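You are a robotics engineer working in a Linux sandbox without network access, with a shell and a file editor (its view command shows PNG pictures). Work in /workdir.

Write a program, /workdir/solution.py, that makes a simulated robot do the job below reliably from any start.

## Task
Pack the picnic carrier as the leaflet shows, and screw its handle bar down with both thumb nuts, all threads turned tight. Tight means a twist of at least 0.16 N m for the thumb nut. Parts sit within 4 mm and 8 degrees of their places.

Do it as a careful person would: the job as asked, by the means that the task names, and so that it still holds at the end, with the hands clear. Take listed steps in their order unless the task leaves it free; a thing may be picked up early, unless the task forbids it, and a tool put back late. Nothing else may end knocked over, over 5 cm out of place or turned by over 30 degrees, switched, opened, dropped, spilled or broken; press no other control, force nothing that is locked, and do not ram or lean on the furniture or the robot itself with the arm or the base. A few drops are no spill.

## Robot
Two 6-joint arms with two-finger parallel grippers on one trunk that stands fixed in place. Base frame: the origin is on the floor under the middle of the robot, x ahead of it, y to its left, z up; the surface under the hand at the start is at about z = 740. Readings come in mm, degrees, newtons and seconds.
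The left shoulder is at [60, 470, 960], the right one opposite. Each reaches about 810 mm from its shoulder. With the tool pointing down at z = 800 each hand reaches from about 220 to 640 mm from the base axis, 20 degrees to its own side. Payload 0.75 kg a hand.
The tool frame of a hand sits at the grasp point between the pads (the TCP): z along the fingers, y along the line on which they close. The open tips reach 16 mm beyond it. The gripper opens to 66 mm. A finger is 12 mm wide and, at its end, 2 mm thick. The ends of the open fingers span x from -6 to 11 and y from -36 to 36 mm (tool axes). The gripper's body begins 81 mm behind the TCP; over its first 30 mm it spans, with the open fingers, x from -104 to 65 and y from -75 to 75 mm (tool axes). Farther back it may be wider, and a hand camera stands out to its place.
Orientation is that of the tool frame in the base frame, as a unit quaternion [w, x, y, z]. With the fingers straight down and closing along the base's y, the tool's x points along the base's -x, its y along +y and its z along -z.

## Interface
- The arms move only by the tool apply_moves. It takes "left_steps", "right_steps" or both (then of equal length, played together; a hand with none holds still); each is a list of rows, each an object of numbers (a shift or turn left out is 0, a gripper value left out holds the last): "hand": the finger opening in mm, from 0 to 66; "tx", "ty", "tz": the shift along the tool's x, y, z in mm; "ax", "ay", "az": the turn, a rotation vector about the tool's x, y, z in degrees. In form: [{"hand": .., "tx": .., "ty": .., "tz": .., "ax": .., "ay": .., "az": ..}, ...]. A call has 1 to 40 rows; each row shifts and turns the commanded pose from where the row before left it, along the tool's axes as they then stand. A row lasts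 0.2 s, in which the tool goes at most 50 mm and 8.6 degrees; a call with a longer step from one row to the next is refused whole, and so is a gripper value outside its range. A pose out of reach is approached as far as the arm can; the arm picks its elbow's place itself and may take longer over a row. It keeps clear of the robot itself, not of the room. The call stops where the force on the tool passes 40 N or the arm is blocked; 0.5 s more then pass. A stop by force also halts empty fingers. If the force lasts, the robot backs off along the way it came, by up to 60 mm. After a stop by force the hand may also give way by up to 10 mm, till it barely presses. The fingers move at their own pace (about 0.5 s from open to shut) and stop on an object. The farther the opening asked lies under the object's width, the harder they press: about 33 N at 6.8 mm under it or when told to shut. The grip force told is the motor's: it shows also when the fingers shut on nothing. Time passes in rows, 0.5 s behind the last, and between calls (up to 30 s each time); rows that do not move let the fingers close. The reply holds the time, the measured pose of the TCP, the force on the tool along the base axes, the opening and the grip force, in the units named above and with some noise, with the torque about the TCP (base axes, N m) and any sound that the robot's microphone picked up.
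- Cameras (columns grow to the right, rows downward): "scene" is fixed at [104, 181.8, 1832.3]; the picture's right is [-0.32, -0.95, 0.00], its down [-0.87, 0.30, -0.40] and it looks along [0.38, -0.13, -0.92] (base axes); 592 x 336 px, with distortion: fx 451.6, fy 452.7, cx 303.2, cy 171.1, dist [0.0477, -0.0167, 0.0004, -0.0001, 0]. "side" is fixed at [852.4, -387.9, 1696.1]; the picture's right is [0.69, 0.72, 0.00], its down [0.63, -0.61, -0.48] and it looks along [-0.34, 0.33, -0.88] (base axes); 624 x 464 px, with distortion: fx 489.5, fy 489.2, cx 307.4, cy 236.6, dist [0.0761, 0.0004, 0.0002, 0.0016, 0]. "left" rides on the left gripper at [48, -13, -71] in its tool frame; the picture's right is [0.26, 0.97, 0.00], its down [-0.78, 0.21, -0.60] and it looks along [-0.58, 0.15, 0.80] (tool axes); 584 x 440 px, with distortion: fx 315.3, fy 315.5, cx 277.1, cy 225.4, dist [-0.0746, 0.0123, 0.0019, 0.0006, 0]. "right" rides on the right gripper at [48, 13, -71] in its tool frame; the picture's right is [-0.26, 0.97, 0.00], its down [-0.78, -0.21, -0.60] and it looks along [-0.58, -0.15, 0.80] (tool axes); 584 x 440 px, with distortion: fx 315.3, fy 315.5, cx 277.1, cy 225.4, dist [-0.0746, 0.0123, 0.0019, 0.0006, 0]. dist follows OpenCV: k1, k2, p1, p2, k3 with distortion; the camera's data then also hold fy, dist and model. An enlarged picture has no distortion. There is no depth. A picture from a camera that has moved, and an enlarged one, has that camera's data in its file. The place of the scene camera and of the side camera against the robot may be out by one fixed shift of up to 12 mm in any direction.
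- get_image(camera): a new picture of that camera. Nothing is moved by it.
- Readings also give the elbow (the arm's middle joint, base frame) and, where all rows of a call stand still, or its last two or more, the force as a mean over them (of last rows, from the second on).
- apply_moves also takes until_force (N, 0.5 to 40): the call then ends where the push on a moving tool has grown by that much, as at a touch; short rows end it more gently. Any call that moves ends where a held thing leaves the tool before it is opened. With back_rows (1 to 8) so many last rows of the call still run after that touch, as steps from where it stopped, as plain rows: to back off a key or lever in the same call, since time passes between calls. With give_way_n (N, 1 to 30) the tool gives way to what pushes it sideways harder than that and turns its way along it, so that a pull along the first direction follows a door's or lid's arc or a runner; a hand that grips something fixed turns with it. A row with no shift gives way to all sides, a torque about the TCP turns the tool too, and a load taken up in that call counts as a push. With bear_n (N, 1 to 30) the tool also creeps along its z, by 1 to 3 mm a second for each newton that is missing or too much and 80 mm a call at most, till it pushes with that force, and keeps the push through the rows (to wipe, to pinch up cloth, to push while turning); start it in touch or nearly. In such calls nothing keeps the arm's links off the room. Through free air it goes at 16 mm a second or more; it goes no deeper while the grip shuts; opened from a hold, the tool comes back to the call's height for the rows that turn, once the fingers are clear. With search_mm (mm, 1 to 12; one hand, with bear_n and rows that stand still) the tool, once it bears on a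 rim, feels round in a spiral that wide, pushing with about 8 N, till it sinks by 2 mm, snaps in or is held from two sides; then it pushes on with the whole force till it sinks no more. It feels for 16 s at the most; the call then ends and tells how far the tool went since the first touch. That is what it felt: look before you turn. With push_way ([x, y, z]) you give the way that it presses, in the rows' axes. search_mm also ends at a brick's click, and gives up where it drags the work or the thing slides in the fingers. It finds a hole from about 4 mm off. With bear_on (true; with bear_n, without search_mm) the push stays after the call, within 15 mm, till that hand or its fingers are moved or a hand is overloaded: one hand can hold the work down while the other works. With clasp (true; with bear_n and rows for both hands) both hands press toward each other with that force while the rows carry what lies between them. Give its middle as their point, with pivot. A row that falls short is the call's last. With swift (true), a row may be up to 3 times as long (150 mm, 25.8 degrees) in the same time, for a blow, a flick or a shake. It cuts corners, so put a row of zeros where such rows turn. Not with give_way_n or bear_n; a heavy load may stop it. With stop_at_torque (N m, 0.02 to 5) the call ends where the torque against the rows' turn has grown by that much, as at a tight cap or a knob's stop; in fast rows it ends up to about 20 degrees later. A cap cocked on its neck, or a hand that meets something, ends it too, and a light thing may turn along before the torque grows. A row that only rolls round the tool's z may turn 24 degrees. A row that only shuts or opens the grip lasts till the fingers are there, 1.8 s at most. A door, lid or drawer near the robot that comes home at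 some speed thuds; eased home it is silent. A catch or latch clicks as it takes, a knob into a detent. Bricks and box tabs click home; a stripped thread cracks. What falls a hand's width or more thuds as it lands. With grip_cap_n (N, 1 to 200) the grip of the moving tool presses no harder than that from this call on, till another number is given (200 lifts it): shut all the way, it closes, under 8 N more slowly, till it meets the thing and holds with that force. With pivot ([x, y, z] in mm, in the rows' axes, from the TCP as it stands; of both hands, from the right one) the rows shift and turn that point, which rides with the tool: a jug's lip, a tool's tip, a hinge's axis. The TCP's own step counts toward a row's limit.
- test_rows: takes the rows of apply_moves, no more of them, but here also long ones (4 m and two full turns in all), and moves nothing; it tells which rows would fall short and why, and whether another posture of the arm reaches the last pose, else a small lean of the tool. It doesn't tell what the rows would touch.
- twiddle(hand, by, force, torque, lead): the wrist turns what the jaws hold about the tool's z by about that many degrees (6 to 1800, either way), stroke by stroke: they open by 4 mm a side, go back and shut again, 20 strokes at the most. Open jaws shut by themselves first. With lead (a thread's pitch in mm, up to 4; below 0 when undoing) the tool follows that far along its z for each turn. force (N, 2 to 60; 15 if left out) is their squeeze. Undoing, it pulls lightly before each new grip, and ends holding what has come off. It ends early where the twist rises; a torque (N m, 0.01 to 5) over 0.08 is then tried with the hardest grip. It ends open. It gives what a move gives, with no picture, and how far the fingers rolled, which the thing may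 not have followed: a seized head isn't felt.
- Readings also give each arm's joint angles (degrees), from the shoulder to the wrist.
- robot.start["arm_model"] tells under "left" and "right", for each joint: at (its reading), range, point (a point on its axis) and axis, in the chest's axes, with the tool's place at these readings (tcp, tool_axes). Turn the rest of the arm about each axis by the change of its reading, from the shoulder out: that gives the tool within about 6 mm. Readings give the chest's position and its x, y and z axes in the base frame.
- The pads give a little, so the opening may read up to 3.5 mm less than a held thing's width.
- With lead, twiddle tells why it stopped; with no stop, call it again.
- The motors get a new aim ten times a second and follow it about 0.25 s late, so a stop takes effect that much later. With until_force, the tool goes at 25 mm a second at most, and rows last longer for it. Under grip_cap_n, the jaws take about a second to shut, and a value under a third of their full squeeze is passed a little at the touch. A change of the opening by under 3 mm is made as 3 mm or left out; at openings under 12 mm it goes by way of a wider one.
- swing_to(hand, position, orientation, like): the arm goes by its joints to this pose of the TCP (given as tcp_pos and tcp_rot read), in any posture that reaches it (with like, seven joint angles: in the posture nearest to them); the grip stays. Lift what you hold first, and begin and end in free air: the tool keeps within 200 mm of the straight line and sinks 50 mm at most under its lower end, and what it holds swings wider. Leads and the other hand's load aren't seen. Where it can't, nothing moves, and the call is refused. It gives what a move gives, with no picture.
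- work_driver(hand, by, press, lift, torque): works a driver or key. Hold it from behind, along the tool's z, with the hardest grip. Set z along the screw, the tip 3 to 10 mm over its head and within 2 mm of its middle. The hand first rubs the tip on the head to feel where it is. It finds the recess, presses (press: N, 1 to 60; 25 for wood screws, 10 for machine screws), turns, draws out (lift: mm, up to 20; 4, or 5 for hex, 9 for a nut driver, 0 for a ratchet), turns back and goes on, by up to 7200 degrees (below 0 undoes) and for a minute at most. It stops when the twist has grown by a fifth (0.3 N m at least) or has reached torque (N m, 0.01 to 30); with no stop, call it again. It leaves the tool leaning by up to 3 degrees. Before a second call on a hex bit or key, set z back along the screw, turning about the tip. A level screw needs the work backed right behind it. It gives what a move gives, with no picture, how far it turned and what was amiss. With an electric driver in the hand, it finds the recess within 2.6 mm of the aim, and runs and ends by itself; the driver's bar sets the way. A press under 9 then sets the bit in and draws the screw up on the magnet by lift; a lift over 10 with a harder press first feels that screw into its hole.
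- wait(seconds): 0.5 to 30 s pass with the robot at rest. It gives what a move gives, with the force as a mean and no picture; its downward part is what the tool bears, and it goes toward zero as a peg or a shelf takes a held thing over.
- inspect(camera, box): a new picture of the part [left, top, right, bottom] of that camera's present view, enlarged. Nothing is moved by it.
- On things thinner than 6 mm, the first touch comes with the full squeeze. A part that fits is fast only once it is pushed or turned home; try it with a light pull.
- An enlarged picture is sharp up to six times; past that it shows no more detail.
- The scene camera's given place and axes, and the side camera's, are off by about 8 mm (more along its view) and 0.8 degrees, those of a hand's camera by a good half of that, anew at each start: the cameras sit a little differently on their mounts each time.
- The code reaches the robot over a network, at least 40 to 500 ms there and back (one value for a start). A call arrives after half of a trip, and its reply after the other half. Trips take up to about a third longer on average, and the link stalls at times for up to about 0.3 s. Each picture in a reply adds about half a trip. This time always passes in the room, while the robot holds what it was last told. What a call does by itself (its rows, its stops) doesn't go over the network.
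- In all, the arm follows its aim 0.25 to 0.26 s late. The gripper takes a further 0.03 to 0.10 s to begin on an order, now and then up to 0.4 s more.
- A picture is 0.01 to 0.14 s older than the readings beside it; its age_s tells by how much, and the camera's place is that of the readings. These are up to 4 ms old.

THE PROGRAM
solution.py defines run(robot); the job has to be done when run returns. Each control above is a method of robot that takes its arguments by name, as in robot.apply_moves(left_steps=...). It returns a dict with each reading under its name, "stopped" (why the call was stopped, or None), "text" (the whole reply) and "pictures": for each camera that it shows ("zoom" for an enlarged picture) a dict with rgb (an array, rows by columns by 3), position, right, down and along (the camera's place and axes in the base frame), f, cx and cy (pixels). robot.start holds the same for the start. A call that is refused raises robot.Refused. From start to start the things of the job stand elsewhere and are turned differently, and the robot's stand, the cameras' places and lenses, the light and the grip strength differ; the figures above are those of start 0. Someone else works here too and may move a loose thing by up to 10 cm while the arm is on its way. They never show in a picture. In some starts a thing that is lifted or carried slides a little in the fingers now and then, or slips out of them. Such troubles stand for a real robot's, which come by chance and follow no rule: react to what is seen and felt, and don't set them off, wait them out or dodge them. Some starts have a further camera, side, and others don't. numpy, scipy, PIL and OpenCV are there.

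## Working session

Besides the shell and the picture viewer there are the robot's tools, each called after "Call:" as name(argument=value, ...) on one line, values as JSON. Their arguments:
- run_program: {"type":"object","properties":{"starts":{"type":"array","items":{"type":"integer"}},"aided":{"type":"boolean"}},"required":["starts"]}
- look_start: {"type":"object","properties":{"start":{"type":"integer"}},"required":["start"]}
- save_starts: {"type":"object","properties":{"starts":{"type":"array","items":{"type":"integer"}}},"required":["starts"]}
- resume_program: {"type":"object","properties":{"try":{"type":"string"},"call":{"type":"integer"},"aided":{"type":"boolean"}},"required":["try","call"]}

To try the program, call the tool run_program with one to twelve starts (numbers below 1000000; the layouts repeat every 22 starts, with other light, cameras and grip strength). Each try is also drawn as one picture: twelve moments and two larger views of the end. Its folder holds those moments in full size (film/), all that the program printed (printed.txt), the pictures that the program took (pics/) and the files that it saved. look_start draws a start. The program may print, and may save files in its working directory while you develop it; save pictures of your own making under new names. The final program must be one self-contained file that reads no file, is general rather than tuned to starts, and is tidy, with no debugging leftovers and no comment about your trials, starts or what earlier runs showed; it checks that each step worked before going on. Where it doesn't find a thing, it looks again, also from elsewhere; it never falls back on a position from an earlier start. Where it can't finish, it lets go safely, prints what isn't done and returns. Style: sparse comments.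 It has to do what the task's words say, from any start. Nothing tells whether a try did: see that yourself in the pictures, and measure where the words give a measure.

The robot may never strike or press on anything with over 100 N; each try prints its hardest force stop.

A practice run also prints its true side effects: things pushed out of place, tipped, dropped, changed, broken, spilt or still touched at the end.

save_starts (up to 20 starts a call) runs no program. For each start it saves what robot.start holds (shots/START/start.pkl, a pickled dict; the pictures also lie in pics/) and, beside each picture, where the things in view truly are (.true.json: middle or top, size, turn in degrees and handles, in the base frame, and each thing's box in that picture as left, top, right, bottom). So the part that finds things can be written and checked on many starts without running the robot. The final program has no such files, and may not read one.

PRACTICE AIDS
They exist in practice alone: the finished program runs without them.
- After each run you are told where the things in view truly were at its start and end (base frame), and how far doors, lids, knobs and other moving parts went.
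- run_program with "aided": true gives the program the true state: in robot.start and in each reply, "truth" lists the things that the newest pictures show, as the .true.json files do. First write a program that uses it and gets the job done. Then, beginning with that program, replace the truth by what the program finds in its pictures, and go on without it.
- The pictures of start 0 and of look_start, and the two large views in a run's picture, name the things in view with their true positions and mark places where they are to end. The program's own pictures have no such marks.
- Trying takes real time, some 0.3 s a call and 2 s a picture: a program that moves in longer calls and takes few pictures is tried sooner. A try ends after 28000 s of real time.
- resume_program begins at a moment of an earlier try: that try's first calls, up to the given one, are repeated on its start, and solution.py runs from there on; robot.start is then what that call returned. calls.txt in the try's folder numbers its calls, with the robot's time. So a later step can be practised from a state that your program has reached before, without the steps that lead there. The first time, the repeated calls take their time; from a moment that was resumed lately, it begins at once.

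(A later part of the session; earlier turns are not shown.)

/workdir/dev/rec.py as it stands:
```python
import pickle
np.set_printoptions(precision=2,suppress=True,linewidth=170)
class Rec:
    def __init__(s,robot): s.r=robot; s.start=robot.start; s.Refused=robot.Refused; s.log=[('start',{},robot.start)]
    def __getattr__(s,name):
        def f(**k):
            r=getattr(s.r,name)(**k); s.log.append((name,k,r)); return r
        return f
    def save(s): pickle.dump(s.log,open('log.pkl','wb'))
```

Call:
run_program(starts=[0,8,10,12,13,15,22,30,32,34], aided=true)

```text
start 0: the program ran to its end; ended at 8 s after 13 calls; force stops 0; side effects: none; picture: runs/026_start0/film.png
truly, at the start (base frame, mm): carrier frame middle [502.0, 53.0, 836.0], turned -94.0 degrees; green tier middle [604.0, 469.0, 763.0], turned -87.0 degrees; white tier middle [441.0, 424.0, 763.0], turned 6.0 degrees; pink tier middle [591.0, 286.0, 763.0], turned 99.0 degrees; cross divider middle [347.0, -39.0, 755.0], turned -85.0 degrees; tier lid middle [442.0, 265.0, 754.0], turned -86.0 degrees; sake flask middle [632.0, -129.0, 798.0], turned -117.0 degrees; sake cup middle [663.0, -335.0, 754.0], turned 130.0 degrees; sake flask middle [658.0, -40.0, 798.0], turned 7.0 degrees; sake cup middle [360.0, -164.0, 754.0], turned 135.0 degrees; spice shaker middle [493.0, -141.0, 780.0], turned 19.0 degrees; handle bar middle [443.0, -394.0, 765.0], turned 28.0 degrees; thumb nut middle [288.0, -178.0, 748.0], turned -65.0 degrees; thumb nut middle [508.0, -239.0, 748.0], turned 47.0 degrees
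truly, at the end (base frame, mm): carrier frame middle [502.0, 53.0, 836.0], turned -94.0 degrees; green tier middle [604.0, 469.0, 763.0], turned -87.0 degrees; white tier middle [441.0, 424.0, 763.0], turned 6.0 degrees; pink tier middle [591.0, 286.0, 763.0], turned 99.0 degrees; cross divider middle [347.0, -39.0, 755.0], turned -85.0 degrees; tier lid middle [442.0, 265.0, 754.0], turned -86.0 degrees; sake flask middle [632.0, -129.0, 798.0], turned -117.0 degrees; sake cup middle [663.0, -335.0, 754.0], turned 130.0 degrees; sake flask middle [658.0, -40.0, 798.0], turned 7.0 degrees; sake cup middle [360.0, -164.0, 754.0], turned 135.0 degrees; spice shaker middle [493.0, -141.0, 780.0], turned 19.0 degrees; handle bar middle [443.0, -394.0, 765.0], turned 28.0 degrees; thumb nut middle [288.0, -178.0, 748.0], turned -65.0 degrees; thumb nut middle [508.0, -239.0, 748.0], turned 47.0 degrees

start 8: the program ran to its end; ended at 4 s after 13 calls; force stops 0; side effects: none; picture: runs/026_start8/film.png
truly, at the start (base frame, mm): carrier frame middle [446.0, 41.0, 836.0], turned 89.0 degrees; green tier middle [667.0, 529.0, 763.0], turned -108.0 degrees; white tier middle [450.0, 500.0, 763.0], turned -103.0 degrees; pink tier middle [579.0, 289.0, 763.0], turned 146.0 degrees; cross divider middle [323.0, -161.0, 755.0], turned 80.0 degrees; tier lid middle [362.0, 341.0, 754.0], turned -76.0 degrees; sake flask middle [725.0, -229.0, 798.0], turned -57.0 degrees; sake cup middle [325.0, 169.0, 754.0], turned 38.0 degrees; sake flask middle [594.0, -213.0, 798.0], turned -74.0 degrees; sake cup middle [474.0, -181.0, 754.0], turned -41.0 degrees; spice shaker middle [560.0, -116.0, 780.0], turned 132.0 degrees; handle bar middle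 [473.0, -379.0, 765.0], turned 70.0 degrees; thumb nut middle [584.0, -34.0, 748.0], turned 72.0 degrees; thumb nut middle [308.0, -57.0, 748.0], turned 35.0 degrees
truly, at the end (base frame, mm): carrier frame middle [446.0, 41.0, 836.0], turned 89.0 degrees; green tier middle [667.0, 529.0, 763.0], turned -108.0 degrees; white tier middle [450.0, 500.0, 763.0], turned -103.0 degrees; pink tier middle [579.0, 289.0, 763.0], turned 146.0 degrees; cross divider middle [323.0, -161.0, 755.0], turned 80.0 degrees; tier lid middle [362.0, 341.0, 754.0], turned -76.0 degrees; sake flask middle [725.0, -229.0, 798.0], turned -57.0 degrees; sake cup middle [325.0, 169.0, 754.0], turned 38.0 degrees; sake flask middle [594.0, -213.0, 798.0], turned -74.0 degrees; sake cup middle [474.0, -181.0, 754.0], turned -41.0 degrees; spice shaker middle [560.0, -116.0, 780.0], turned 132.0 degrees; handle bar middle [473.0, -379.0, 765.0], turned 70.0 degrees; thumb nut middle [584.0, -34.0, 748.0], turned 72.0 degrees; thumb nut middle [308.0, -57.0, 748.0], turned 35.0 degrees

start 10: the program ran to its end; ended at 6 s after 13 calls; force stops 0; side effects: none; picture: runs/026_start10/film.png
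truly, at the start (base frame, mm): carrier frame middle [431.0, 75.0, 836.0], turned 151.0 degrees; green tier middle [642.0, 474.0, 763.0], turned 104.0 degrees; white tier middle [390.0, 535.0, 763.0], turned -99.0 degrees; pink tier middle [614.0, 319.0, 763.0], turned -72.0 degrees; cross divider middle [516.0, -206.0, 755.0], turned 3.0 degrees; tier lid middle [383.0, 288.0, 754.0], turned -115.0 degrees; sake flask middle [427.0, -415.0, 798.0], turned 8.0 degrees; sake cup middle [397.0, -105.0, 754.0], turned 99.0 degrees; sake flask middle [292.0, -283.0, 798.0], turned -172.0 degrees; sake cup middle [636.0, 160.0, 754.0], turned -125.0 degrees; spice shaker middle [618.0, -105.0, 780.0], turned -149.0 degrees; handle bar middle [477.0, -350.0, 765.0], turned 0.0 degrees; thumb nut middle [616.0, -241.0, 748.0], turned 143.0 degrees; thumb nut middle [321.0, -213.0, 748.0], turned 111.0 degrees
truly, at the end (base frame, mm): carrier frame middle [431.0, 75.0, 836.0], turned 151.0 degrees; green tier middle [642.0, 474.0, 763.0], turned 104.0 degrees; white tier middle [390.0, 535.0, 763.0], turned -99.0 degrees; pink tier middle [614.0, 319.0, 763.0], turned -72.0 degrees; cross divider middle [516.0, -206.0, 755.0], turned 3.0 degrees; tier lid middle [383.0, 288.0, 754.0], turned -115.0 degrees; sake flask middle [427.0, -415.0, 798.0], turned 8.0 degrees; sake cup middle [397.0, -105.0, 754.0], turned 99.0 degrees; sake flask middle [292.0, -283.0, 798.0], turned -172.0 degrees; sake cup middle [636.0, 160.0, 754.0], turned -125.0 degrees; spice shaker middle [618.0, -105.0, 780.0], turned -149.0 degrees; handle bar middle [477.0, -350.0, 765.0], turned 0.0 degrees; thumb nut middle [616.0, -241.0, 748.0], turned 143.0 degrees; thumb nut middle [321.0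, -213.0, 748.0], turned 111.0 degrees

start 12: the program ran to its end; ended at 7 s after 13 calls; force stops 0; side effects: none; picture: runs/026_start12/film.png
truly, at the start (base frame, mm): carrier frame middle [428.0, 207.0, 836.0], turned 2.0 degrees; green tier middle [587.0, 584.0, 763.0], turned 6.0 degrees; white tier middle [374.0, 567.0, 763.0], turned -79.0 degrees; pink tier middle [586.0, 403.0, 763.0], turned -73.0 degrees; cross divider middle [416.0, -99.0, 755.0], turned -106.0 degrees; tier lid middle [388.0, 386.0, 754.0], turned 3.0 degrees; sake flask middle [576.0, -115.0, 798.0], turned -127.0 degrees; sake cup middle [414.0, 15.0, 754.0], turned 151.0 degrees; sake flask middle [296.0, -156.0, 798.0], turned -44.0 degrees; sake cup middle [578.0, -11.0, 754.0], turned 0.0 degrees; spice shaker middle [464.0, 77.0, 780.0], turned -78.0 degrees; handle bar middle [497.0, -313.0, 765.0], turned -175.0 degrees; thumb nut middle [380.0, -241.0, 748.0], turned 6.0 degrees; thumb nut middle [458.0, -219.0, 748.0], turned 77.0 degrees
truly, at the end (base frame, mm): carrier frame middle [428.0, 207.0, 836.0], turned 2.0 degrees; green tier middle [587.0, 584.0, 763.0], turned 6.0 degrees; white tier middle [374.0, 567.0, 763.0], turned -79.0 degrees; pink tier middle [586.0, 403.0, 763.0], turned -73.0 degrees; cross divider middle [416.0, -99.0, 755.0], turned -106.0 degrees; tier lid middle [388.0, 386.0, 754.0], turned 3.0 degrees; sake flask middle [576.0, -115.0, 798.0], turned -127.0 degrees; sake cup middle [414.0, 15.0, 754.0], turned 151.0 degrees; sake flask middle [296.0, -156.0, 798.0], turned -44.0 degrees; sake cup middle [578.0, -11.0, 754.0], turned 0.0 degrees; spice shaker middle [464.0, 77.0, 780.0], turned -78.0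 degrees; handle bar middle [497.0, -313.0, 765.0], turned -175.0 degrees; thumb nut middle [380.0, -241.0, 748.0], turned 6.0 degrees; thumb nut middle [458.0, -219.0, 748.0], turned 77.0 degrees

start 13: the program ran to its end; ended at 5 s after 13 calls; force stops 0; side effects: none; picture: runs/026_start13/film.png
truly, at the start (base frame, mm): carrier frame middle [424.0, 7.0, 836.0], turned 175.0 degrees; green tier middle [629.0, 323.0, 763.0], turned 20.0 degrees; white tier middle [368.0, 376.0, 763.0], turned -53.0 degrees; pink tier middle [586.0, 170.0, 763.0], turned -90.0 degrees; cross divider middle [513.0, -167.0, 755.0], turned 57.0 degrees; tier lid middle [363.0, 205.0, 754.0], turned -126.0 degrees; sake flask middle [638.0, -140.0, 798.0], turned 40.0 degrees; sake cup middle [379.0, -167.0, 754.0], turned 140.0 degrees; sake flask middle [288.0, -214.0, 798.0], turned -35.0 degrees; sake cup middle [669.0, -364.0, 754.0], turned 42.0 degrees; spice shaker middle [349.0, -356.0, 780.0], turned -8.0 degrees; handle bar middle [481.0, -440.0, 765.0], turned 52.0 degrees; thumb nut middle [293.0, -108.0, 748.0], turned -50.0 degrees; thumb nut middle [395.0, -286.0, 748.0], turned -146.0 degrees
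truly, at the end (base frame, mm): carrier frame middle [424.0, 7.0, 836.0], turned 175.0 degrees; green tier middle [629.0, 323.0, 763.0], turned 20.0 degrees; white tier middle [368.0, 376.0, 763.0], turned -53.0 degrees; pink tier middle [586.0, 170.0, 763.0], turned -90.0 degrees; cross divider middle [513.0, -167.0, 755.0], turned 57.0 degrees; tier lid middle [363.0, 205.0, 754.0], turned -126.0 degrees; sake flask middle [638.0, -140.0, 798.0], turned 40.0 degrees; sake cup middle [379.0, -167.0, 754.0], turned 140.0 degrees; sake flask middle [288.0, -214.0, 798.0], turned -35.0 degrees; sake cup middle [669.0, -364.0, 754.0], turned 42.0 degrees; spice shaker middle [349.0, -356.0, 780.0], turned -8.0 degrees; handle bar middle [481.0, -440.0, 765.0], turned 52.0 degrees; thumb nut middle [293.0, -108.0, 748.0], turned -50.0 degrees; thumb nut middle [395.0, -286.0, 748.0], turned -146.0 degrees

start 15: the program ran to its end; ended at 5 s after 13 calls; force stops 0; side effects: none; picture: runs/026_start15/film.png
truly, at the start (base frame, mm): carrier frame middle [352.0, 39.0, 836.0], turned -90.0 degrees; green tier middle [623.0, 435.0, 763.0], turned 158.0 degrees; white tier middle [369.0, 450.0, 763.0], turned -79.0 degrees; pink tier middle [469.0, 261.0, 763.0], turned -106.0 degrees; cross divider middle [367.0, -155.0, 755.0], turned -90.0 degrees; tier lid middle [319.0, 268.0, 754.0], turned -90.0 degrees; sake flask middle [504.0, -82.0, 798.0], turned 88.0 degrees; sake cup middle [510.0, -199.0, 754.0], turned 10.0 degrees; sake flask middle [597.0, 140.0, 798.0], turned 125.0 degrees; sake cup middle [376.0, -267.0, 754.0], turned -105.0 degrees; spice shaker middle [481.0, 118.0, 780.0], turned 58.0 degrees; handle bar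 middle [409.0, -443.0, 765.0], turned 47.0 degrees; thumb nut middle [742.0, -277.0, 748.0], turned 45.0 degrees; thumb nut middle [622.0, -385.0, 748.0], turned -4.0 degrees
truly, at the end (base frame, mm): carrier frame middle [352.0, 39.0, 836.0], turned -90.0 degrees; green tier middle [623.0, 435.0, 763.0], turned 158.0 degrees; white tier middle [369.0, 450.0, 763.0], turned -79.0 degrees; pink tier middle [469.0, 261.0, 763.0], turned -106.0 degrees; cross divider middle [367.0, -155.0, 755.0], turned -90.0 degrees; tier lid middle [319.0, 268.0, 754.0], turned -90.0 degrees; sake flask middle [504.0, -82.0, 798.0], turned 88.0 degrees; sake cup middle [510.0, -199.0, 754.0], turned 10.0 degrees; sake flask middle [597.0, 140.0, 798.0], turned 125.0 degrees; sake cup middle [376.0, -267.0, 754.0], turned -105.0 degrees; spice shaker middle [481.0, 118.0, 780.0], turned 58.0 degrees; handle bar middle [409.0, -443.0, 765.0], turned 47.0 degrees; thumb nut middle [742.0, -277.0, 748.0], turned 45.0 degrees; thumb nut middle [622.0, -385.0, 748.0], turned -4.0 degrees

start 22: the program ran to its end; ended at 8 s after 13 calls; force stops 0; side effects: none; picture: runs/026_start22/film.png
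truly, at the start (base frame, mm): carrier frame middle [502.0, 53.0, 836.0], turned -94.0 degrees; green tier middle [604.0, 469.0, 763.0], turned -87.0 degrees; white tier middle [440.0, 424.0, 763.0], turned 6.0 degrees; pink tier middle [591.0, 286.0, 763.0], turned 99.0 degrees; cross divider middle [347.0, -39.0, 755.0], turned -85.0 degrees; tier lid middle [442.0, 265.0, 754.0], turned -86.0 degrees; sake flask middle [632.0, -129.0, 798.0], turned -117.0 degrees; sake cup middle [663.0, -335.0, 754.0], turned 130.0 degrees; sake flask middle [658.0, -40.0, 798.0], turned 7.0 degrees; sake cup middle [360.0, -164.0, 754.0], turned 135.0 degrees; spice shaker middle [493.0, -141.0, 780.0], turned 19.0 degrees; handle bar middle [443.0, -394.0, 765.0], turned 28.0 degrees; thumb nut middle [288.0, -178.0, 748.0], turned -65.0 degrees; thumb nut middle [508.0, -239.0, 748.0], turned 47.0 degrees
truly, at the end (base frame, mm): carrier frame middle [502.0, 53.0, 836.0], turned -94.0 degrees; green tier middle [604.0, 469.0, 763.0], turned -87.0 degrees; white tier middle [440.0, 424.0, 763.0], turned 6.0 degrees; pink tier middle [591.0, 286.0, 763.0], turned 99.0 degrees; cross divider middle [347.0, -39.0, 755.0], turned -85.0 degrees; tier lid middle [442.0, 265.0, 754.0], turned -86.0 degrees; sake flask middle [632.0, -129.0, 798.0], turned -117.0 degrees; sake cup middle [663.0, -335.0, 754.0], turned 130.0 degrees; sake flask middle [658.0, -40.0, 798.0], turned 7.0 degrees; sake cup middle [360.0, -164.0, 754.0], turned 135.0 degrees; spice shaker middle [493.0, -141.0, 780.0], turned 19.0 degrees; handle bar middle [443.0, -394.0, 765.0], turned 28.0 degrees; thumb nut middle [288.0, -178.0, 748.0], turned -65.0 degrees; thumb nut middle [508.0, -239.0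, 748.0], turned 47.0 degrees

start 30: the program ran to its end; ended at 5 s after 13 calls; force stops 0; side effects: none; picture: runs/026_start30/film.png
truly, at the start (base frame, mm): carrier frame middle [446.0, 41.0, 836.0], turned 89.0 degrees; green tier middle [667.0, 529.0, 763.0], turned -108.0 degrees; white tier middle [450.0, 500.0, 763.0], turned -103.0 degrees; pink tier middle [579.0, 289.0, 763.0], turned 146.0 degrees; cross divider middle [323.0, -161.0, 755.0], turned 80.0 degrees; tier lid middle [362.0, 341.0, 754.0], turned -76.0 degrees; sake flask middle [725.0, -229.0, 798.0], turned -57.0 degrees; sake cup middle [325.0, 169.0, 754.0], turned 38.0 degrees; sake flask middle [594.0, -213.0, 798.0], turned -74.0 degrees; sake cup middle [474.0, -181.0, 754.0], turned -41.0 degrees; spice shaker middle [560.0, -116.0, 780.0], turned 132.0 degrees; handle bar middle [473.0, -379.0, 765.0], turned 70.0 degrees; thumb nut middle [584.0, -34.0, 748.0], turned 72.0 degrees; thumb nut middle [308.0, -57.0, 748.0], turned 35.0 degrees
truly, at the end (base frame, mm): carrier frame middle [446.0, 41.0, 836.0], turned 89.0 degrees; green tier middle [667.0, 529.0, 763.0], turned -108.0 degrees; white tier middle [450.0, 500.0, 763.0], turned -103.0 degrees; pink tier middle [579.0, 289.0, 763.0], turned 146.0 degrees; cross divider middle [323.0, -161.0, 755.0], turned 80.0 degrees; tier lid middle [362.0, 341.0, 754.0], turned -76.0 degrees; sake flask middle [725.0, -229.0, 798.0], turned -57.0 degrees; sake cup middle [325.0, 169.0, 754.0], turned 38.0 degrees; sake flask middle [594.0, -213.0, 798.0], turned -74.0 degrees; sake cup middle [474.0, -181.0, 754.0], turned -41.0 degrees; spice shaker middle [560.0, -116.0, 780.0], turned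 132.0 degrees; handle bar middle [473.0, -379.0, 765.0], turned 70.0 degrees; thumb nut middle [584.0, -34.0, 748.0], turned 72.0 degrees; thumb nut middle [308.0, -57.0, 748.0], turned 35.0 degrees

start 32: the program ran to its end; ended at 5 s after 13 calls; force stops 0; side effects: none; picture: runs/026_start32/film.png
truly, at the start (base frame, mm): carrier frame middle [431.0, 75.0, 836.0], turned 151.0 degrees; green tier middle [642.0, 474.0, 763.0], turned 104.0 degrees; white tier middle [390.0, 535.0, 763.0], turned -99.0 degrees; pink tier middle [614.0, 319.0, 763.0], turned -72.0 degrees; cross divider middle [516.0, -206.0, 755.0], turned 3.0 degrees; tier lid middle [383.0, 288.0, 754.0], turned -115.0 degrees; sake flask middle [427.0, -415.0, 798.0], turned 8.0 degrees; sake cup middle [397.0, -105.0, 754.0], turned 99.0 degrees; sake flask middle [292.0, -283.0, 798.0], turned -172.0 degrees; sake cup middle [636.0, 160.0, 754.0], turned -125.0 degrees; spice shaker middle [618.0, -105.0, 780.0], turned -149.0 degrees; handle bar middle [477.0, -350.0, 765.0], turned 0.0 degrees; thumb nut middle [616.0, -241.0, 748.0], turned 143.0 degrees; thumb nut middle [321.0, -213.0, 748.0], turned 111.0 degrees
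truly, at the end (base frame, mm): carrier frame middle [431.0, 75.0, 836.0], turned 151.0 degrees; green tier middle [642.0, 474.0, 763.0], turned 104.0 degrees; white tier middle [390.0, 535.0, 763.0], turned -99.0 degrees; pink tier middle [614.0, 319.0, 763.0], turned -72.0 degrees; cross divider middle [516.0, -206.0, 755.0], turned 3.0 degrees; tier lid middle [383.0, 288.0, 754.0], turned -115.0 degrees; sake flask middle [427.0, -415.0, 798.0], turned 8.0 degrees; sake cup middle [397.0, -105.0, 754.0], turned 99.0 degrees; sake flask middle [292.0, -283.0, 798.0], turned -172.0 degrees; sake cup middle [636.0, 160.0, 754.0], turned -125.0 degrees; spice shaker middle [618.0, -105.0, 780.0], turned -149.0 degrees; handle bar middle [477.0, -350.0, 765.0], turned 0.0 degrees; thumb nut middle [616.0, -241.0, 748.0], turned 143.0 degrees; thumb nut middle [321.0, -213.0, 748.0], turned 111.0 degrees

start 34: the program ran to its end; ended at 12 s after 13 calls; force stops 0; side effects: none; picture: runs/026_start34/film.png
truly, at the start (base frame, mm): carrier frame middle [428.0, 207.0, 836.0], turned 2.0 degrees; green tier middle [587.0, 584.0, 763.0], turned 6.0 degrees; white tier middle [374.0, 567.0, 763.0], turned -79.0 degrees; pink tier middle [586.0, 402.0, 763.0], turned -73.0 degrees; cross divider middle [416.0, -99.0, 755.0], turned -106.0 degrees; tier lid middle [388.0, 386.0, 754.0], turned 3.0 degrees; sake flask middle [576.0, -115.0, 798.0], turned -127.0 degrees; sake cup middle [414.0, 15.0, 754.0], turned 151.0 degrees; sake flask middle [296.0, -156.0, 798.0], turned -44.0 degrees; sake cup middle [578.0, -11.0, 754.0], turned 0.0 degrees; spice shaker middle [464.0, 77.0, 780.0], turned -78.0 degrees; handle bar middle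 [497.0, -313.0, 765.0], turned -175.0 degrees; thumb nut middle [380.0, -241.0, 748.0], turned 6.0 degrees; thumb nut middle [458.0, -219.0, 748.0], turned 77.0 degrees
truly, at the end (base frame, mm): carrier frame middle [428.0, 207.0, 836.0], turned 2.0 degrees; green tier middle [587.0, 584.0, 763.0], turned 6.0 degrees; white tier middle [374.0, 567.0, 763.0], turned -79.0 degrees; pink tier middle [586.0, 402.0, 763.0], turned -73.0 degrees; cross divider middle [416.0, -99.0, 755.0], turned -106.0 degrees; tier lid middle [388.0, 386.0, 754.0], turned 3.0 degrees; sake flask middle [576.0, -115.0, 798.0], turned -127.0 degrees; sake cup middle [414.0, 15.0, 754.0], turned 151.0 degrees; sake flask middle [296.0, -156.0, 798.0], turned -44.0 degrees; sake cup middle [578.0, -11.0, 754.0], turned 0.0 degrees; spice shaker middle [464.0, 77.0, 780.0], turned -78.0 degrees; handle bar middle [497.0, -313.0, 765.0], turned -175.0 degrees; thumb nut middle [380.0, -241.0, 748.0], turned 6.0 degrees; thumb nut middle [458.0, -219.0, 748.0], turned 77.0 degrees
```

```bash
cd /workdir; ls; ls src dev runs; wc -l src/*.py dev/*.py; cat build.sh
```

```text
build.sh
dev
lay.py
mont.py
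pics
runs
shots
solution.py
src
start0
dev:
a_geom.py
b1.py
bundle.py
f0.py
f1.py
f2.py
g1.py
g2.py
k1.py
k2.py
k3.py
k4.py
k5.py
k6.py
labx.py
m1.py
m2.py
mkstate.py
off.py
rec.py
rect.py
st016.pkl
state.py
tools.py
x1.py
x2.py
x3.py
x4.py
xlib.py
y1.py
y2.py
y3.py
y4.py
y5.py
y6.py
y7.py
y8.py
y9.py
z1.py

runs:
002_start0
004_start0
005_start0
005_start8
006_start15
006_start4
006_start8
007_start10
007_start12
007_start13
008_start8
009_start8
010_start8
011_start8
012_start8
013_start8
014_start15
015_start15
016_start15
017_start15
018_start15
019_start15
020_start15
021_start15
022_start15
023_start15
024_start15
025_start15
026_start0
026_start10
026_start12
026_start13
026_start15
026_start22
026_start30
026_start32
026_start34
026_start8

src:
a_geom.py
b_parts.py
c_vision.py
d_arm.py
e_calib.py
f_plan.py
   171 src/a_geom.py
   102 src/b_parts.py
   139 src/c_vision.py
   173 src/d_arm.py
    81 src/e_calib.py
   123 src/f_plan.py
   167 dev/a_geom.py
     8 dev/b1.py
   127 dev/bundle.py
     8 dev/f0.py
     4 dev/f1.py
    63 dev/f2.py
     8 dev/g1.py
    45 dev/g2.py
    29 dev/k1.py
    13 dev/k2.py
    13 dev/k3.py
    34 dev/k4.py
    24 dev/k5.py
    25 dev/k6.py
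    35 dev/labx.py
    32 dev/m1.py
    17 dev/m2.py
    18 dev/mkstate.py
    13 dev/off.py
     9 dev/rec.py
    27 dev/rect.py
     2 dev/state.py
   127 dev/tools.py
    23 dev/x1.py
    21 dev/x2.py
    32 dev/x3.py
    19 dev/x4.py
    45 dev/xlib.py
    24 dev/y1.py
    27 dev/y2.py
    14 dev/y3.py
    13 dev/y4.py
    53 dev/y5.py
    16 dev/y6.py
    33 dev/y7.py
    19 dev/y8.py
    12 dev/y9.py
    11 dev/z1.py
  1999 total
#!/bin/sh
# usage: build.sh [dev script]
cd /workdir
if [ -n "$1" ]; then cat src/[a-y]_*.py dev/rec.py $1 > solution.py; else cat src/[a-z]_*.py > solution.py; fi
python3 -c "import ast;ast.parse(open('solution.py').read())"
```

```bash
cd /workdir; cat src/a_geom.py src/b_parts.py
```

```text
"""Pack the picnic carrier and screw its handle bar down."""
import copy
import functools
import itertools

import cv2
import numpy as np
from scipy.linalg import block_diag
from scipy.ndimage import gaussian_filter1d, maximum_filter
from scipy.spatial import ConvexHull, cKDTree
from scipy.spatial.transform import Rotation

X, Y, Z = np.eye(3)
norm = np.linalg.norm


def turn(v):
    return Rotation.from_rotvec(np.radians(v)).as_matrix()


def turn_of(R):
    return np.degrees(Rotation.from_matrix(R).as_rotvec())


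def pose(p=(0, 0, 0), R=None):
    T = np.eye(4)
    T[:3, 3] = p
    if R is not None:
        T[:3, :3] = R
    return T


def level(p, yaw=0.0):
    return pose(p, turn(Z * yaw))


def inv(T):
    return pose(-T[:3, :3].T @ T[:3, 3], T[:3, :3].T)


def put(T, P):
    return np.asarray(P, float) @ T[:3, :3].T + T[:3, 3]


def shifted(T, d):
    return pose(T[:3, 3] + d, T[:3, :3])


def nudged(T, x):
    """T shifted by x[:3] and turned about its own origin by x[3:], in the parent's axes."""
    return pose(T[:3, 3] + x[:3], turn(x[3:]) @ T[:3, :3])


def offset(A, B):
    """The nudge that takes B to A."""
    return np.concatenate([A[..., :3, 3] - B[:3, 3], turn_of(A[..., :3, :3] @ B[:3, :3].T)], -1)


def yaw_of(T):
    return np.degrees(np.arctan2(T[1, 0] - T[0, 1], T[0, 0] + T[1, 1]))


def tilt_of(T):
    return np.degrees(np.arccos(np.clip(T[2, 2], -1, 1)))


def wrap(a, period=360.0):
    return (a + period / 2) % period - period / 2


def unit(v):
    return v / (norm(v, axis=-1, keepdims=True) + 1e-12)


class Block:
    """A convex solid."""

    def __init__(self, corners):
        self.corners = np.array(corners, float)
        hull = ConvexHull(self.corners)
        eq = hull.equations
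        self.planes = eq[np.unique(eq.round(4), axis=0, return_index=True)[1]]
        self.sides = []
        for f, others in enumerate(hull.neighbors):
            for g in others:
                if g > f and eq[f, :3] @ eq[g, :3] < 0.9999:
                    i, j = sorted(set(hull.simplices[f]) & set(hull.simplices[g]))
                    self.sides.append((i, j, eq[f, :3], eq[g, :3]))
        self.sides.sort(key=lambda side: side[:2])

    def edges(self, eye, step):
        for i, j, m, n in self.sides:
            a, b = self.corners[i], self.corners[j]
            facing = (m @ (eye - a) > 0, n @ (eye - a) > 0)
            if any(facing):
                count = max(1, int(norm(b - a) / step))
                s = (np.arange(count)[:, None] + 0.5) / count
                yield a + s * (b - a), np.tile(unit(b - a), (count, 1)), not all(facing)

    def span(self, P, D, margin):
        """Where the rays (P, D) enter and leave this solid grown by margin."""
        height = P @ self.planes[:, :3].T + self.planes[:, 3] - margin
        rate = D @ self.planes[:, :3].T
        t = -height / np.where(np.abs(rate) < 1e-9, 1e-9, rate)
        return np.where(rate <= -1e-9, t, 0).max(1).clip(0), np.where(rate > -1e-9, t, np.inf).min(1)

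    def hit(self, P, D, margin):
        enter, leave = self.span(P, D, margin)
        return np.where(enter < leave, enter, np.inf)


def box(x0, x1, y0, y1, z0, z1):
    return Block(list(itertools.product((x0, x1), (y0, y1), (z0, z1))))


class Lathe:
    """A surface of revolution: a profile of (radius, height), run with the solid to its left."""

    def __init__(self, profile, at=None):
        self.profile = np.array(profile, float)
        self.at = np.eye(4) if at is None else at
        self.back = inv(self.at)
        run = unit(np.diff(self.profile, axis=0))
        self.normals = np.c_[run[:, 1], -run[:, 0]]
        self.corners = put(self.at, [(r * np.cos(a), r * np.sin(a), z) for r, z in self.profile
                                     for a in np.arange(16) * np.pi / 8])

    def edges(self, eye, step):
        e, R = put(self.back, eye), self.at[:3, :3]
        reach, bearing = np.hypot(e[0], e[1]), np.arctan2(e[1], e[0])
        for k, (r, z) in enumerate(self.profile):
            pair = self.normals[[k - 1, k % len(self.normals)]]
            if r < 0.1 or k == len(self.normals):
                continue
            count = max(10, int(2 * np.pi * r / step))
            a = bearing + (np.arange(count) + 0.5) * 2 * np.pi / count
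            facing = pair[:, :1] * (reach * np.cos(a - bearing) - r) + pair[:, 1:] * (e[2] - z) > 0
            P = np.c_[r * np.cos(a), r * np.sin(a), np.full(count, z)]
            T = np.c_[-np.sin(a), np.cos(a), np.zeros(count)]
            rim = facing[0] != facing[1]
            yield put(self.at, P[rim]), T[rim] @ R.T, True
            if pair[0] @ pair[1] < 0.85:
                yield put(self.at, P[facing.all(0)]), T[facing.all(0)] @ R.T, False
        for (r0, z0), (r1, z1), (nr, nz) in zip(self.profile, self.profile[1:], self.normals):
            c = (nr * r0 - nz * (e[2] - z0)) / (nr * reach + 1e-12)
            if nr < 0.05 or abs(c) >= 1:
                continue
            count = max(1, int(np.hypot(r1 - r0, z1 - z0) / step))
            s = (np.arange(count)[:, None] + 0.5) / count
            for a in (bearing + np.arccos(c), bearing - np.arccos(c)):
                p = put(self.at, [r0 * np.cos(a), r0 * np.sin(a), z0])
                q = put(self.at, [r1 * np.cos(a), r1 * np.sin(a), z1])
                yield p + s * (q - p), np.tile(unit(q - p), (count, 1)), True

    def hit(self, P, D, margin):
        P, D = put(self.back, P), D @ self.at[:3, :3]
        nr, nz = self.normals.T
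        (r0, z0), (r1, z1) = ((e + margin * self.normals).T for e in (self.profile[:-1], self.profile[1:]))
        z1 = np.where(np.abs(z1 - z0) < 1e-3, z0 - 1e-3 * nz, z1)
        slope = (r1 - r0) / (z1 - z0)
        u, v = r0 + slope * (P[:, 2:] - z0), slope * D[:, 2:]
        a = (D[:, :2] ** 2).sum(1, keepdims=True) - v * v
        b = (P[:, :2] * D[:, :2]).sum(1, keepdims=True) - u * v
        c = (P[:, :2] ** 2).sum(1, keepdims=True) - u * u
        root = np.sqrt(np.maximum(b * b - a * c, 0))
        best = np.full(len(P), np.inf)
        for t in ((-b + root) / (a + 1e-12), (-b - root) / (a + 1e-12)):
            z = P[:, 2:] + t * D[:, 2:]
            good = (root > 0) & (t > 0) & ((z - z0) * (z - z1) <= 0)
            best = np.minimum(best, np.where(good, t, np.inf).min(1))
        return best


TABLE = 740.0
SQUARE, POST, POST_TOP, STUD_TOP, BASE = -47.15, 119.3, 172.4, 192.0, 12.0


class Shape:
    """Solids that move as one. Glossy sides mirror what they stand on, so edges at the heights in `mute` are not used."""

    def __init__(self, solids, mute=(), period=0):
        self.solids, self.mute, self.period = solids, mute, period
        self.corners = np.vstack([solid.corners for solid in solids])

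    def edges(self, eye, step):
        out = []
        for k, solid in enumerate(self.solids):
            for P, D, rim in solid.edges(eye, step):
                out.append(np.c_[P, D, np.full(len(P), rim), np.full(len(P), k)])
        out = np.vstack(out)
        for k, z in self.mute:
            out = out[~(np.isin(out[:, 7], k) & (np.abs(out[:, 2] - z) < 0.1))]
        return out[:, :3], out[:, 3:6], out[:, 6] > 0

    def hit(self, P, D, margin):
        return np.min([solid.hit(P, D, margin) for solid in self.solids], 0)


class Group:
    """Several shapes, each at its pose."""

    def __init__(self, members):
        self.members = members

    def edges(self, eye, step):
        found = [(T, *shape.edges(put(inv(T), eye), step)) for shape, T in self.members]
        return (np.vstack([put(T, P) for T, P, _, _ in found]), np.vstack([D @ T[:3, :3].T for T, _, D, _ in found]),
                np.concatenate([rim for *_, rim in found]))

    def hit(self, P, D, margin):
        return np.min([shape.hit(put(inv(T), P), D @ T[:3, :3], margin) for shape, T in self.members], 0)


def walls(x, outer, inner, z0, z1):
    return [box(x - outer, x + outer, inner, outer, z0, z1), box(x - outer, x + outer, -outer, -inner, z0, z1),
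            box(x - outer, x - inner, -inner, inner, z0, z1), box(x + inner, x + outer, -inner, inner, z0, z1)]


def ring(x, y, inner, outer, z0, z1):
    return Lathe([(inner, z0), (outer, z0), (outer, z1), (inner, z1), (inner, z0)], pose((x, y, 0)))


def frame_shape():
    solids = [box(-127, 127, -68, 68, 0, BASE)] + walls(SQUARE, 55.25, 50, BASE, 18.2)
    solids += [ring(47, y, 22.9, 27.25, BASE, 29.3) for y in (33.06, -33.06)] + [ring(91, 0, 14.65, 18.4, BASE, 29.3)]
    for x in (POST, -POST):
        stud = [(0, POST_TOP), (2.9, POST_TOP), (2.9, STUD_TOP - 0.8), (2.1, STUD_TOP), (0, STUD_TOP)]
        solids += [box(x - 5.4, x + 5.4, -17.7, 17.7, BASE, POST_TOP), Lathe(stud, pose((x, 0, 0)))]
    return Shape(solids, [(0, 0), (range(1, 12), BASE), ((9, 11), POST_TOP)], 360)


def bar_shape():
    solids = [box(-131.15, 131.15, -17.8, 17.8, 0, 10.5), Lathe([(5.4, -40), (5.4, 40)], pose((0, 0, 43.3), turn(Y * 90)))]
    for side in (1, -1):
        solids += [ring(side * POST, 0, 3.6, 3.7, 10.5, 10.52),
                   Lathe([(0, 10.5), (7.8, 10.5), (7.8, 13.6), (5.4, 13.6), (5.4, 33)], pose((side * 50.15, 0, 0)))]
    return Shape(solids, [((3, 5), 10.5)], 180)


@functools.lru_cache(None)
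def finger_shape(gap):
    rows = [(16, -1.7, 8.3, -0.1, 1.7), (-29, -17.6, 17.3, 4.4, 21.8), (-43, -23, 25, 5.5, 25), (-56, -29, 28, 6, 26),
            (-66, -24, 24, 6, 26)]
    return Shape([Block([(x, side * (gap / 2 + y), z) for z, x0, x1, y0, y1 in part for x in (x0, x1) for y in (y0, y1)])
                  for part in (rows[:2], rows[1:]) for side in (1, -1)])


class Tips(Shape):
    """The outline of the fingers' ends."""

    def __init__(self, gap):
        super().__init__(finger_shape(gap).solids[:2])

    def edges(self, eye, step):
        P, D, rim = super().edges(eye, step)
        keep = rim & (P[:, 2] > -12)
        return P[keep], D[keep], rim[keep]


SHAPES = {
    'frame': frame_shape(),
    'tier': Shape(walls(0, 54.93, 50.17, 4.6, 46) + [box(-50.17, 50.17, -50.17, 50.17, 4.6, 8.2)], period=90),
    'divider': Shape([box(-48.86, 48.86, -1.94, 1.94, 0, 31), box(-1.94, 1.94, -48.86, 48.86, 0, 31)], [((0, 1), 0)], 90),
    'lid': Shape([box(-54.9, 54.9, -54.9, 54.9, 4, 10), Lathe([(0, 10), (10.7, 10), (12.07, 26.7), (10.6, 29), (0, 29)])],
                 [(1, 10)], 90),
    'shaker': Shape([Lathe([(0, 0), (14.06, 0), (14.06, 69.7), (12.6, 71.5), (0, 71.5)]),
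                     Lathe([(0, 71.5), (3.7, 71.5), (4.9, 80), (0, 80)])]),
    'flask': Shape([Lathe([(0, 0), (20.5, 0), (22, 2), (22, 74.6), (19.07, 85.5), (12.4, 94.3), (12.4, 106), (0, 106)]),
                    Lathe([(0, 106), (12.75, 106), (12.75, 112.6), (10.6, 116), (0, 116)])]),
    'cup': Shape([Lathe([(0, 0), (21.54, 0), (19.05, 19.8), (16, 25), (12, 26), (12, 29), (0, 29)])]),
    'bar': bar_shape(),
    'nut': Shape([Lathe([(0, 0), (9.5, 0), (9.5, 4.9), (13.5, 4.9), (13.5, 14.9), (12.5, 16), (0, 16)])]),
}
```

```bash
cd /workdir; cat src/c_vision.py
```

```text
class View:
    """A picture, its lens, its camera's pose T and the bodies (shape, pose, margin) known to stand in it."""

    def __init__(self, picture, T=None, bodies=()):
        u, _, v = np.linalg.svd(np.c_[picture['right'], picture['down'], picture['along']])
        self.told = pose(picture['position'], u @ v)
        self.T, self.bodies = self.told if T is None else T, list(bodies)
        self.rgb = picture['rgb'].astype(np.float32)
        self.size = np.array(self.rgb.shape[1::-1])
        self.f = np.array([picture['f'], picture.get('fy', picture['f'])])
        self.middle, self.lens = np.array([picture['cx'], picture['cy']]), picture.get('dist', np.zeros(5))

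    def pixels(self, P):
        Q = put(inv(self.T), P)
        x, y = (Q[..., k] / np.maximum(Q[..., 2], 1.0) for k in (0, 1))
        k1, k2, p1, p2 = self.lens[:4]
        r = np.minimum(x * x + y * y, 2.5)
        k = 1 + k1 * r + k2 * r * r
        bent = np.stack([x * k + 2 * p1 * x * y + p2 * (r + 2 * x * x), y * k + p1 * (r + 2 * y * y) + 2 * p2 * x * y], -1)
        return self.middle + self.f * bent

    def inside(self, uv, border=3):
        return ((uv > border) & (uv < self.size - 1 - border)).all(-1)

    def box_round(self, P):
        """A part of the picture, in its own proportions, that holds the points."""
        uv = self.pixels(P)
        size = self.size * np.clip((np.ptp(uv, axis=0) / self.size).max(), 1 / 6, 1)
        corner = np.clip((uv.min(0) + uv.max(0) - size) / 2, 0, self.size - size)
        return np.r_[corner, corner + size]

    def colours(self, uv):
        uv = np.float32(uv)
        return cv2.remap(self.rgb, uv[..., 0], uv[..., 1], cv2.INTER_LINEAR, borderMode=cv2.BORDER_REPLICATE)

    def unhidden(self, P, bodies):
        eye, clear = self.T[:3, 3], np.ones(len(P), bool)
        D, far = unit(eye - P), norm(eye - P, axis=1)
        for shape, T, margin in bodies:
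            if clear.any():
                clear[clear] = shape.hit(put(inv(T), (P + 0.3 * D)[clear]), D[clear] @ T[:3, :3], margin) > far[clear]
        return clear

    def outline(self, shape, T, spacing=4.0):
        """Points and directions, in the shape's axes, of the edges that would show."""
        eye = put(inv(T), self.T[:3, 3])
        P, D, rim = shape.edges(eye, max(0.8, spacing * norm(eye) / self.f[0]))
        keep = self.inside(self.pixels(put(T, P)))
        keep[keep] = self.unhidden(put(T, P[keep]), [(shape, T, -0.15)] + self.bodies)
        return P[keep], D[keep], rim[keep]

    def across(self, T, P, D):
        uv = self.pixels(put(T, P))
        along = unit(self.pixels(put(T, P + 0.05 * D)) - uv)
        return uv, np.c_[-along[:, 1], along[:, 0]]

    def slopes(self, uv, n, reach):
        """The colour's rate of change on lines across the edges, every half pixel."""
        s, along = np.arange(-reach, reach + 0.01, 0.5), np.c_[n[:, 1], -n[:, 0]]
        line = sum(self.colours((uv + k * along)[:, None] + s[:, None] * n[:, None]) for k in (-1.5, 0, 1.5)) / 3
        return s, 2 * norm(gaussian_filter1d(line, 1.4, axis=1, order=1), axis=2)

    def nearest_edges(self, uv, n, reach):
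        s, g = self.slopes(uv, n, reach + 2)
        mid = g[:, 1:-1]
        merit = np.where((mid > g[:, 2:]) & (mid >= g[:, :-2]), mid / (mid + 10), 0) * np.exp(-1.28 * (s[1:-1] / reach) ** 2)
        i, k = np.arange(len(g)), merit.argmax(1)
        a, b, c = g[i, k], g[i, k + 1], g[i, k + 2]
        return s[k + 1] + 0.25 * (a - c) / np.minimum(a - 2 * b + c, -1e-6), np.where(merit[i, k] > 0, b * b / (b * b + 64), 0)

    def rates(self, T, P, uv, n):
        """How the edges move across themselves as T is nudged."""
        W = put(T, P)
        moves = list(np.eye(3)) + [np.cross(axis, W - T[:3, 3]) * np.pi / 180 for axis in np.eye(3)]
        return np.array([((self.pixels(W + 1e-3 * d) - uv) * n).sum(1) * 1e3 for d in moves]).T


def photograph(robot, camera, box=None):
    if box is None:
        return View(robot.get_image(camera=camera)['pictures'][camera])
    return View(robot.inspect(camera=camera, box=[int(b) for b in box])['pictures']['zoom'])


class Fit:
    """A pose found by laying a shape's edges on those of one or more pictures."""

    def __init__(self, sights, T, doubt, prior=None, reaches=(8, 6, 4, 3, 2, 2)):
        prior = T if prior is None else prior
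        trust = np.diag(1 / np.square(doubt)) if np.ndim(doubt) == 1 else np.linalg.inv(doubt)
        self.T, self.score, self.count, self.information, self.spread = T, 0.0, 0, np.zeros((6, 6)), np.full(6, 99.0)
        for k, reach in enumerate(reaches):
            if k % 3 == 0:
                edges = [(view, *view.outline(shape, T)[:2]) for view, shape in sights]
                edges = [e for e in edges if len(e[1])]
            if sum(len(e[1]) for e in edges) < 10:
                return
            found = []
            for view, P, D in edges:
                uv, n = view.across(T, P, D)
                found.append(np.c_[view.rates(T, P, uv, n), np.transpose(view.nearest_edges(uv, n, reach))])
            found = np.vstack(found)
            J, miss, strength, x = found[:, :6], found[:, 6], found[:, 7], np.zeros(6)
            for _ in range(4):
                w = 0.2 * strength / (1 + ((miss - J @ x) / (reach / 4)) ** 2) ** 2
                self.information = J.T @ (J * w[:, None])
                x = np.linalg.solve(self.information + trust, J.T @ (w * miss) - trust @ offset(T, prior))
            T = nudged(T, x)
        self.T, self.count = T, len(miss)
        self.score = float(np.mean(strength * np.exp(-((miss - J @ x) ** 2))))
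        self.spread = np.sqrt(np.diag(np.linalg.inv(self.information + trust)))


def slide(view, shape, T, radius, axes, count=1):
    """The best shifts of T within the radius (mm) in the plane of two axes."""
    P, D, _ = view.outline(shape, T, 6)
    if len(P) < 10:
        return []
    uv, n = view.across(T, P, D)
    rate = view.rates(T, P, uv, n)[:, :3] @ np.transpose(axes)
    step = max(1.5 / np.percentile(norm(rate, axis=1), 90), radius / 40)
    s = np.arange(-(radius // step), radius // step + 1) * step
    grid = np.stack(np.meshgrid(s, s), -1)
    moved = rate @ grid.reshape(-1, 2).T
    where, g = view.slopes(uv, n, np.ceil(np.abs(moved).max()) + 1)
    g = gaussian_filter1d(g / (g + 10), 2, axis=1)
    merit = np.take_along_axis(g, np.round(2 * (moved - where[0])).astype(int), 1).mean(0).reshape(grid.shape[:2])
    merit *= 1 - 0.1 * (norm(grid, axis=2) / radius) ** 2
    peaks = np.argwhere(merit == maximum_filter(merit, 5))
    peaks = sorted(peaks, key=lambda p: -merit[p[0], p[1]])[:count]
    return [(merit[i, j], shifted(T, grid[i, j] @ axes)) for i, j in peaks]


def locate(view, shape, T, radius, doubt, yaws=(0,), axes=(X, Y), tries=2):
    """The best fit near T."""
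    starts = [s for yaw in yaws for s in slide(view, shape, nudged(T, np.r_[0, 0, 0, Z * yaw]), radius, np.array(axes), tries)]
    starts = [s[1] for s in sorted(starts, key=lambda s: -s[0])[:tries]] or [T]
    return max((Fit([(view, shape)], start, doubt) for start in starts), key=lambda fit: fit.score)
```

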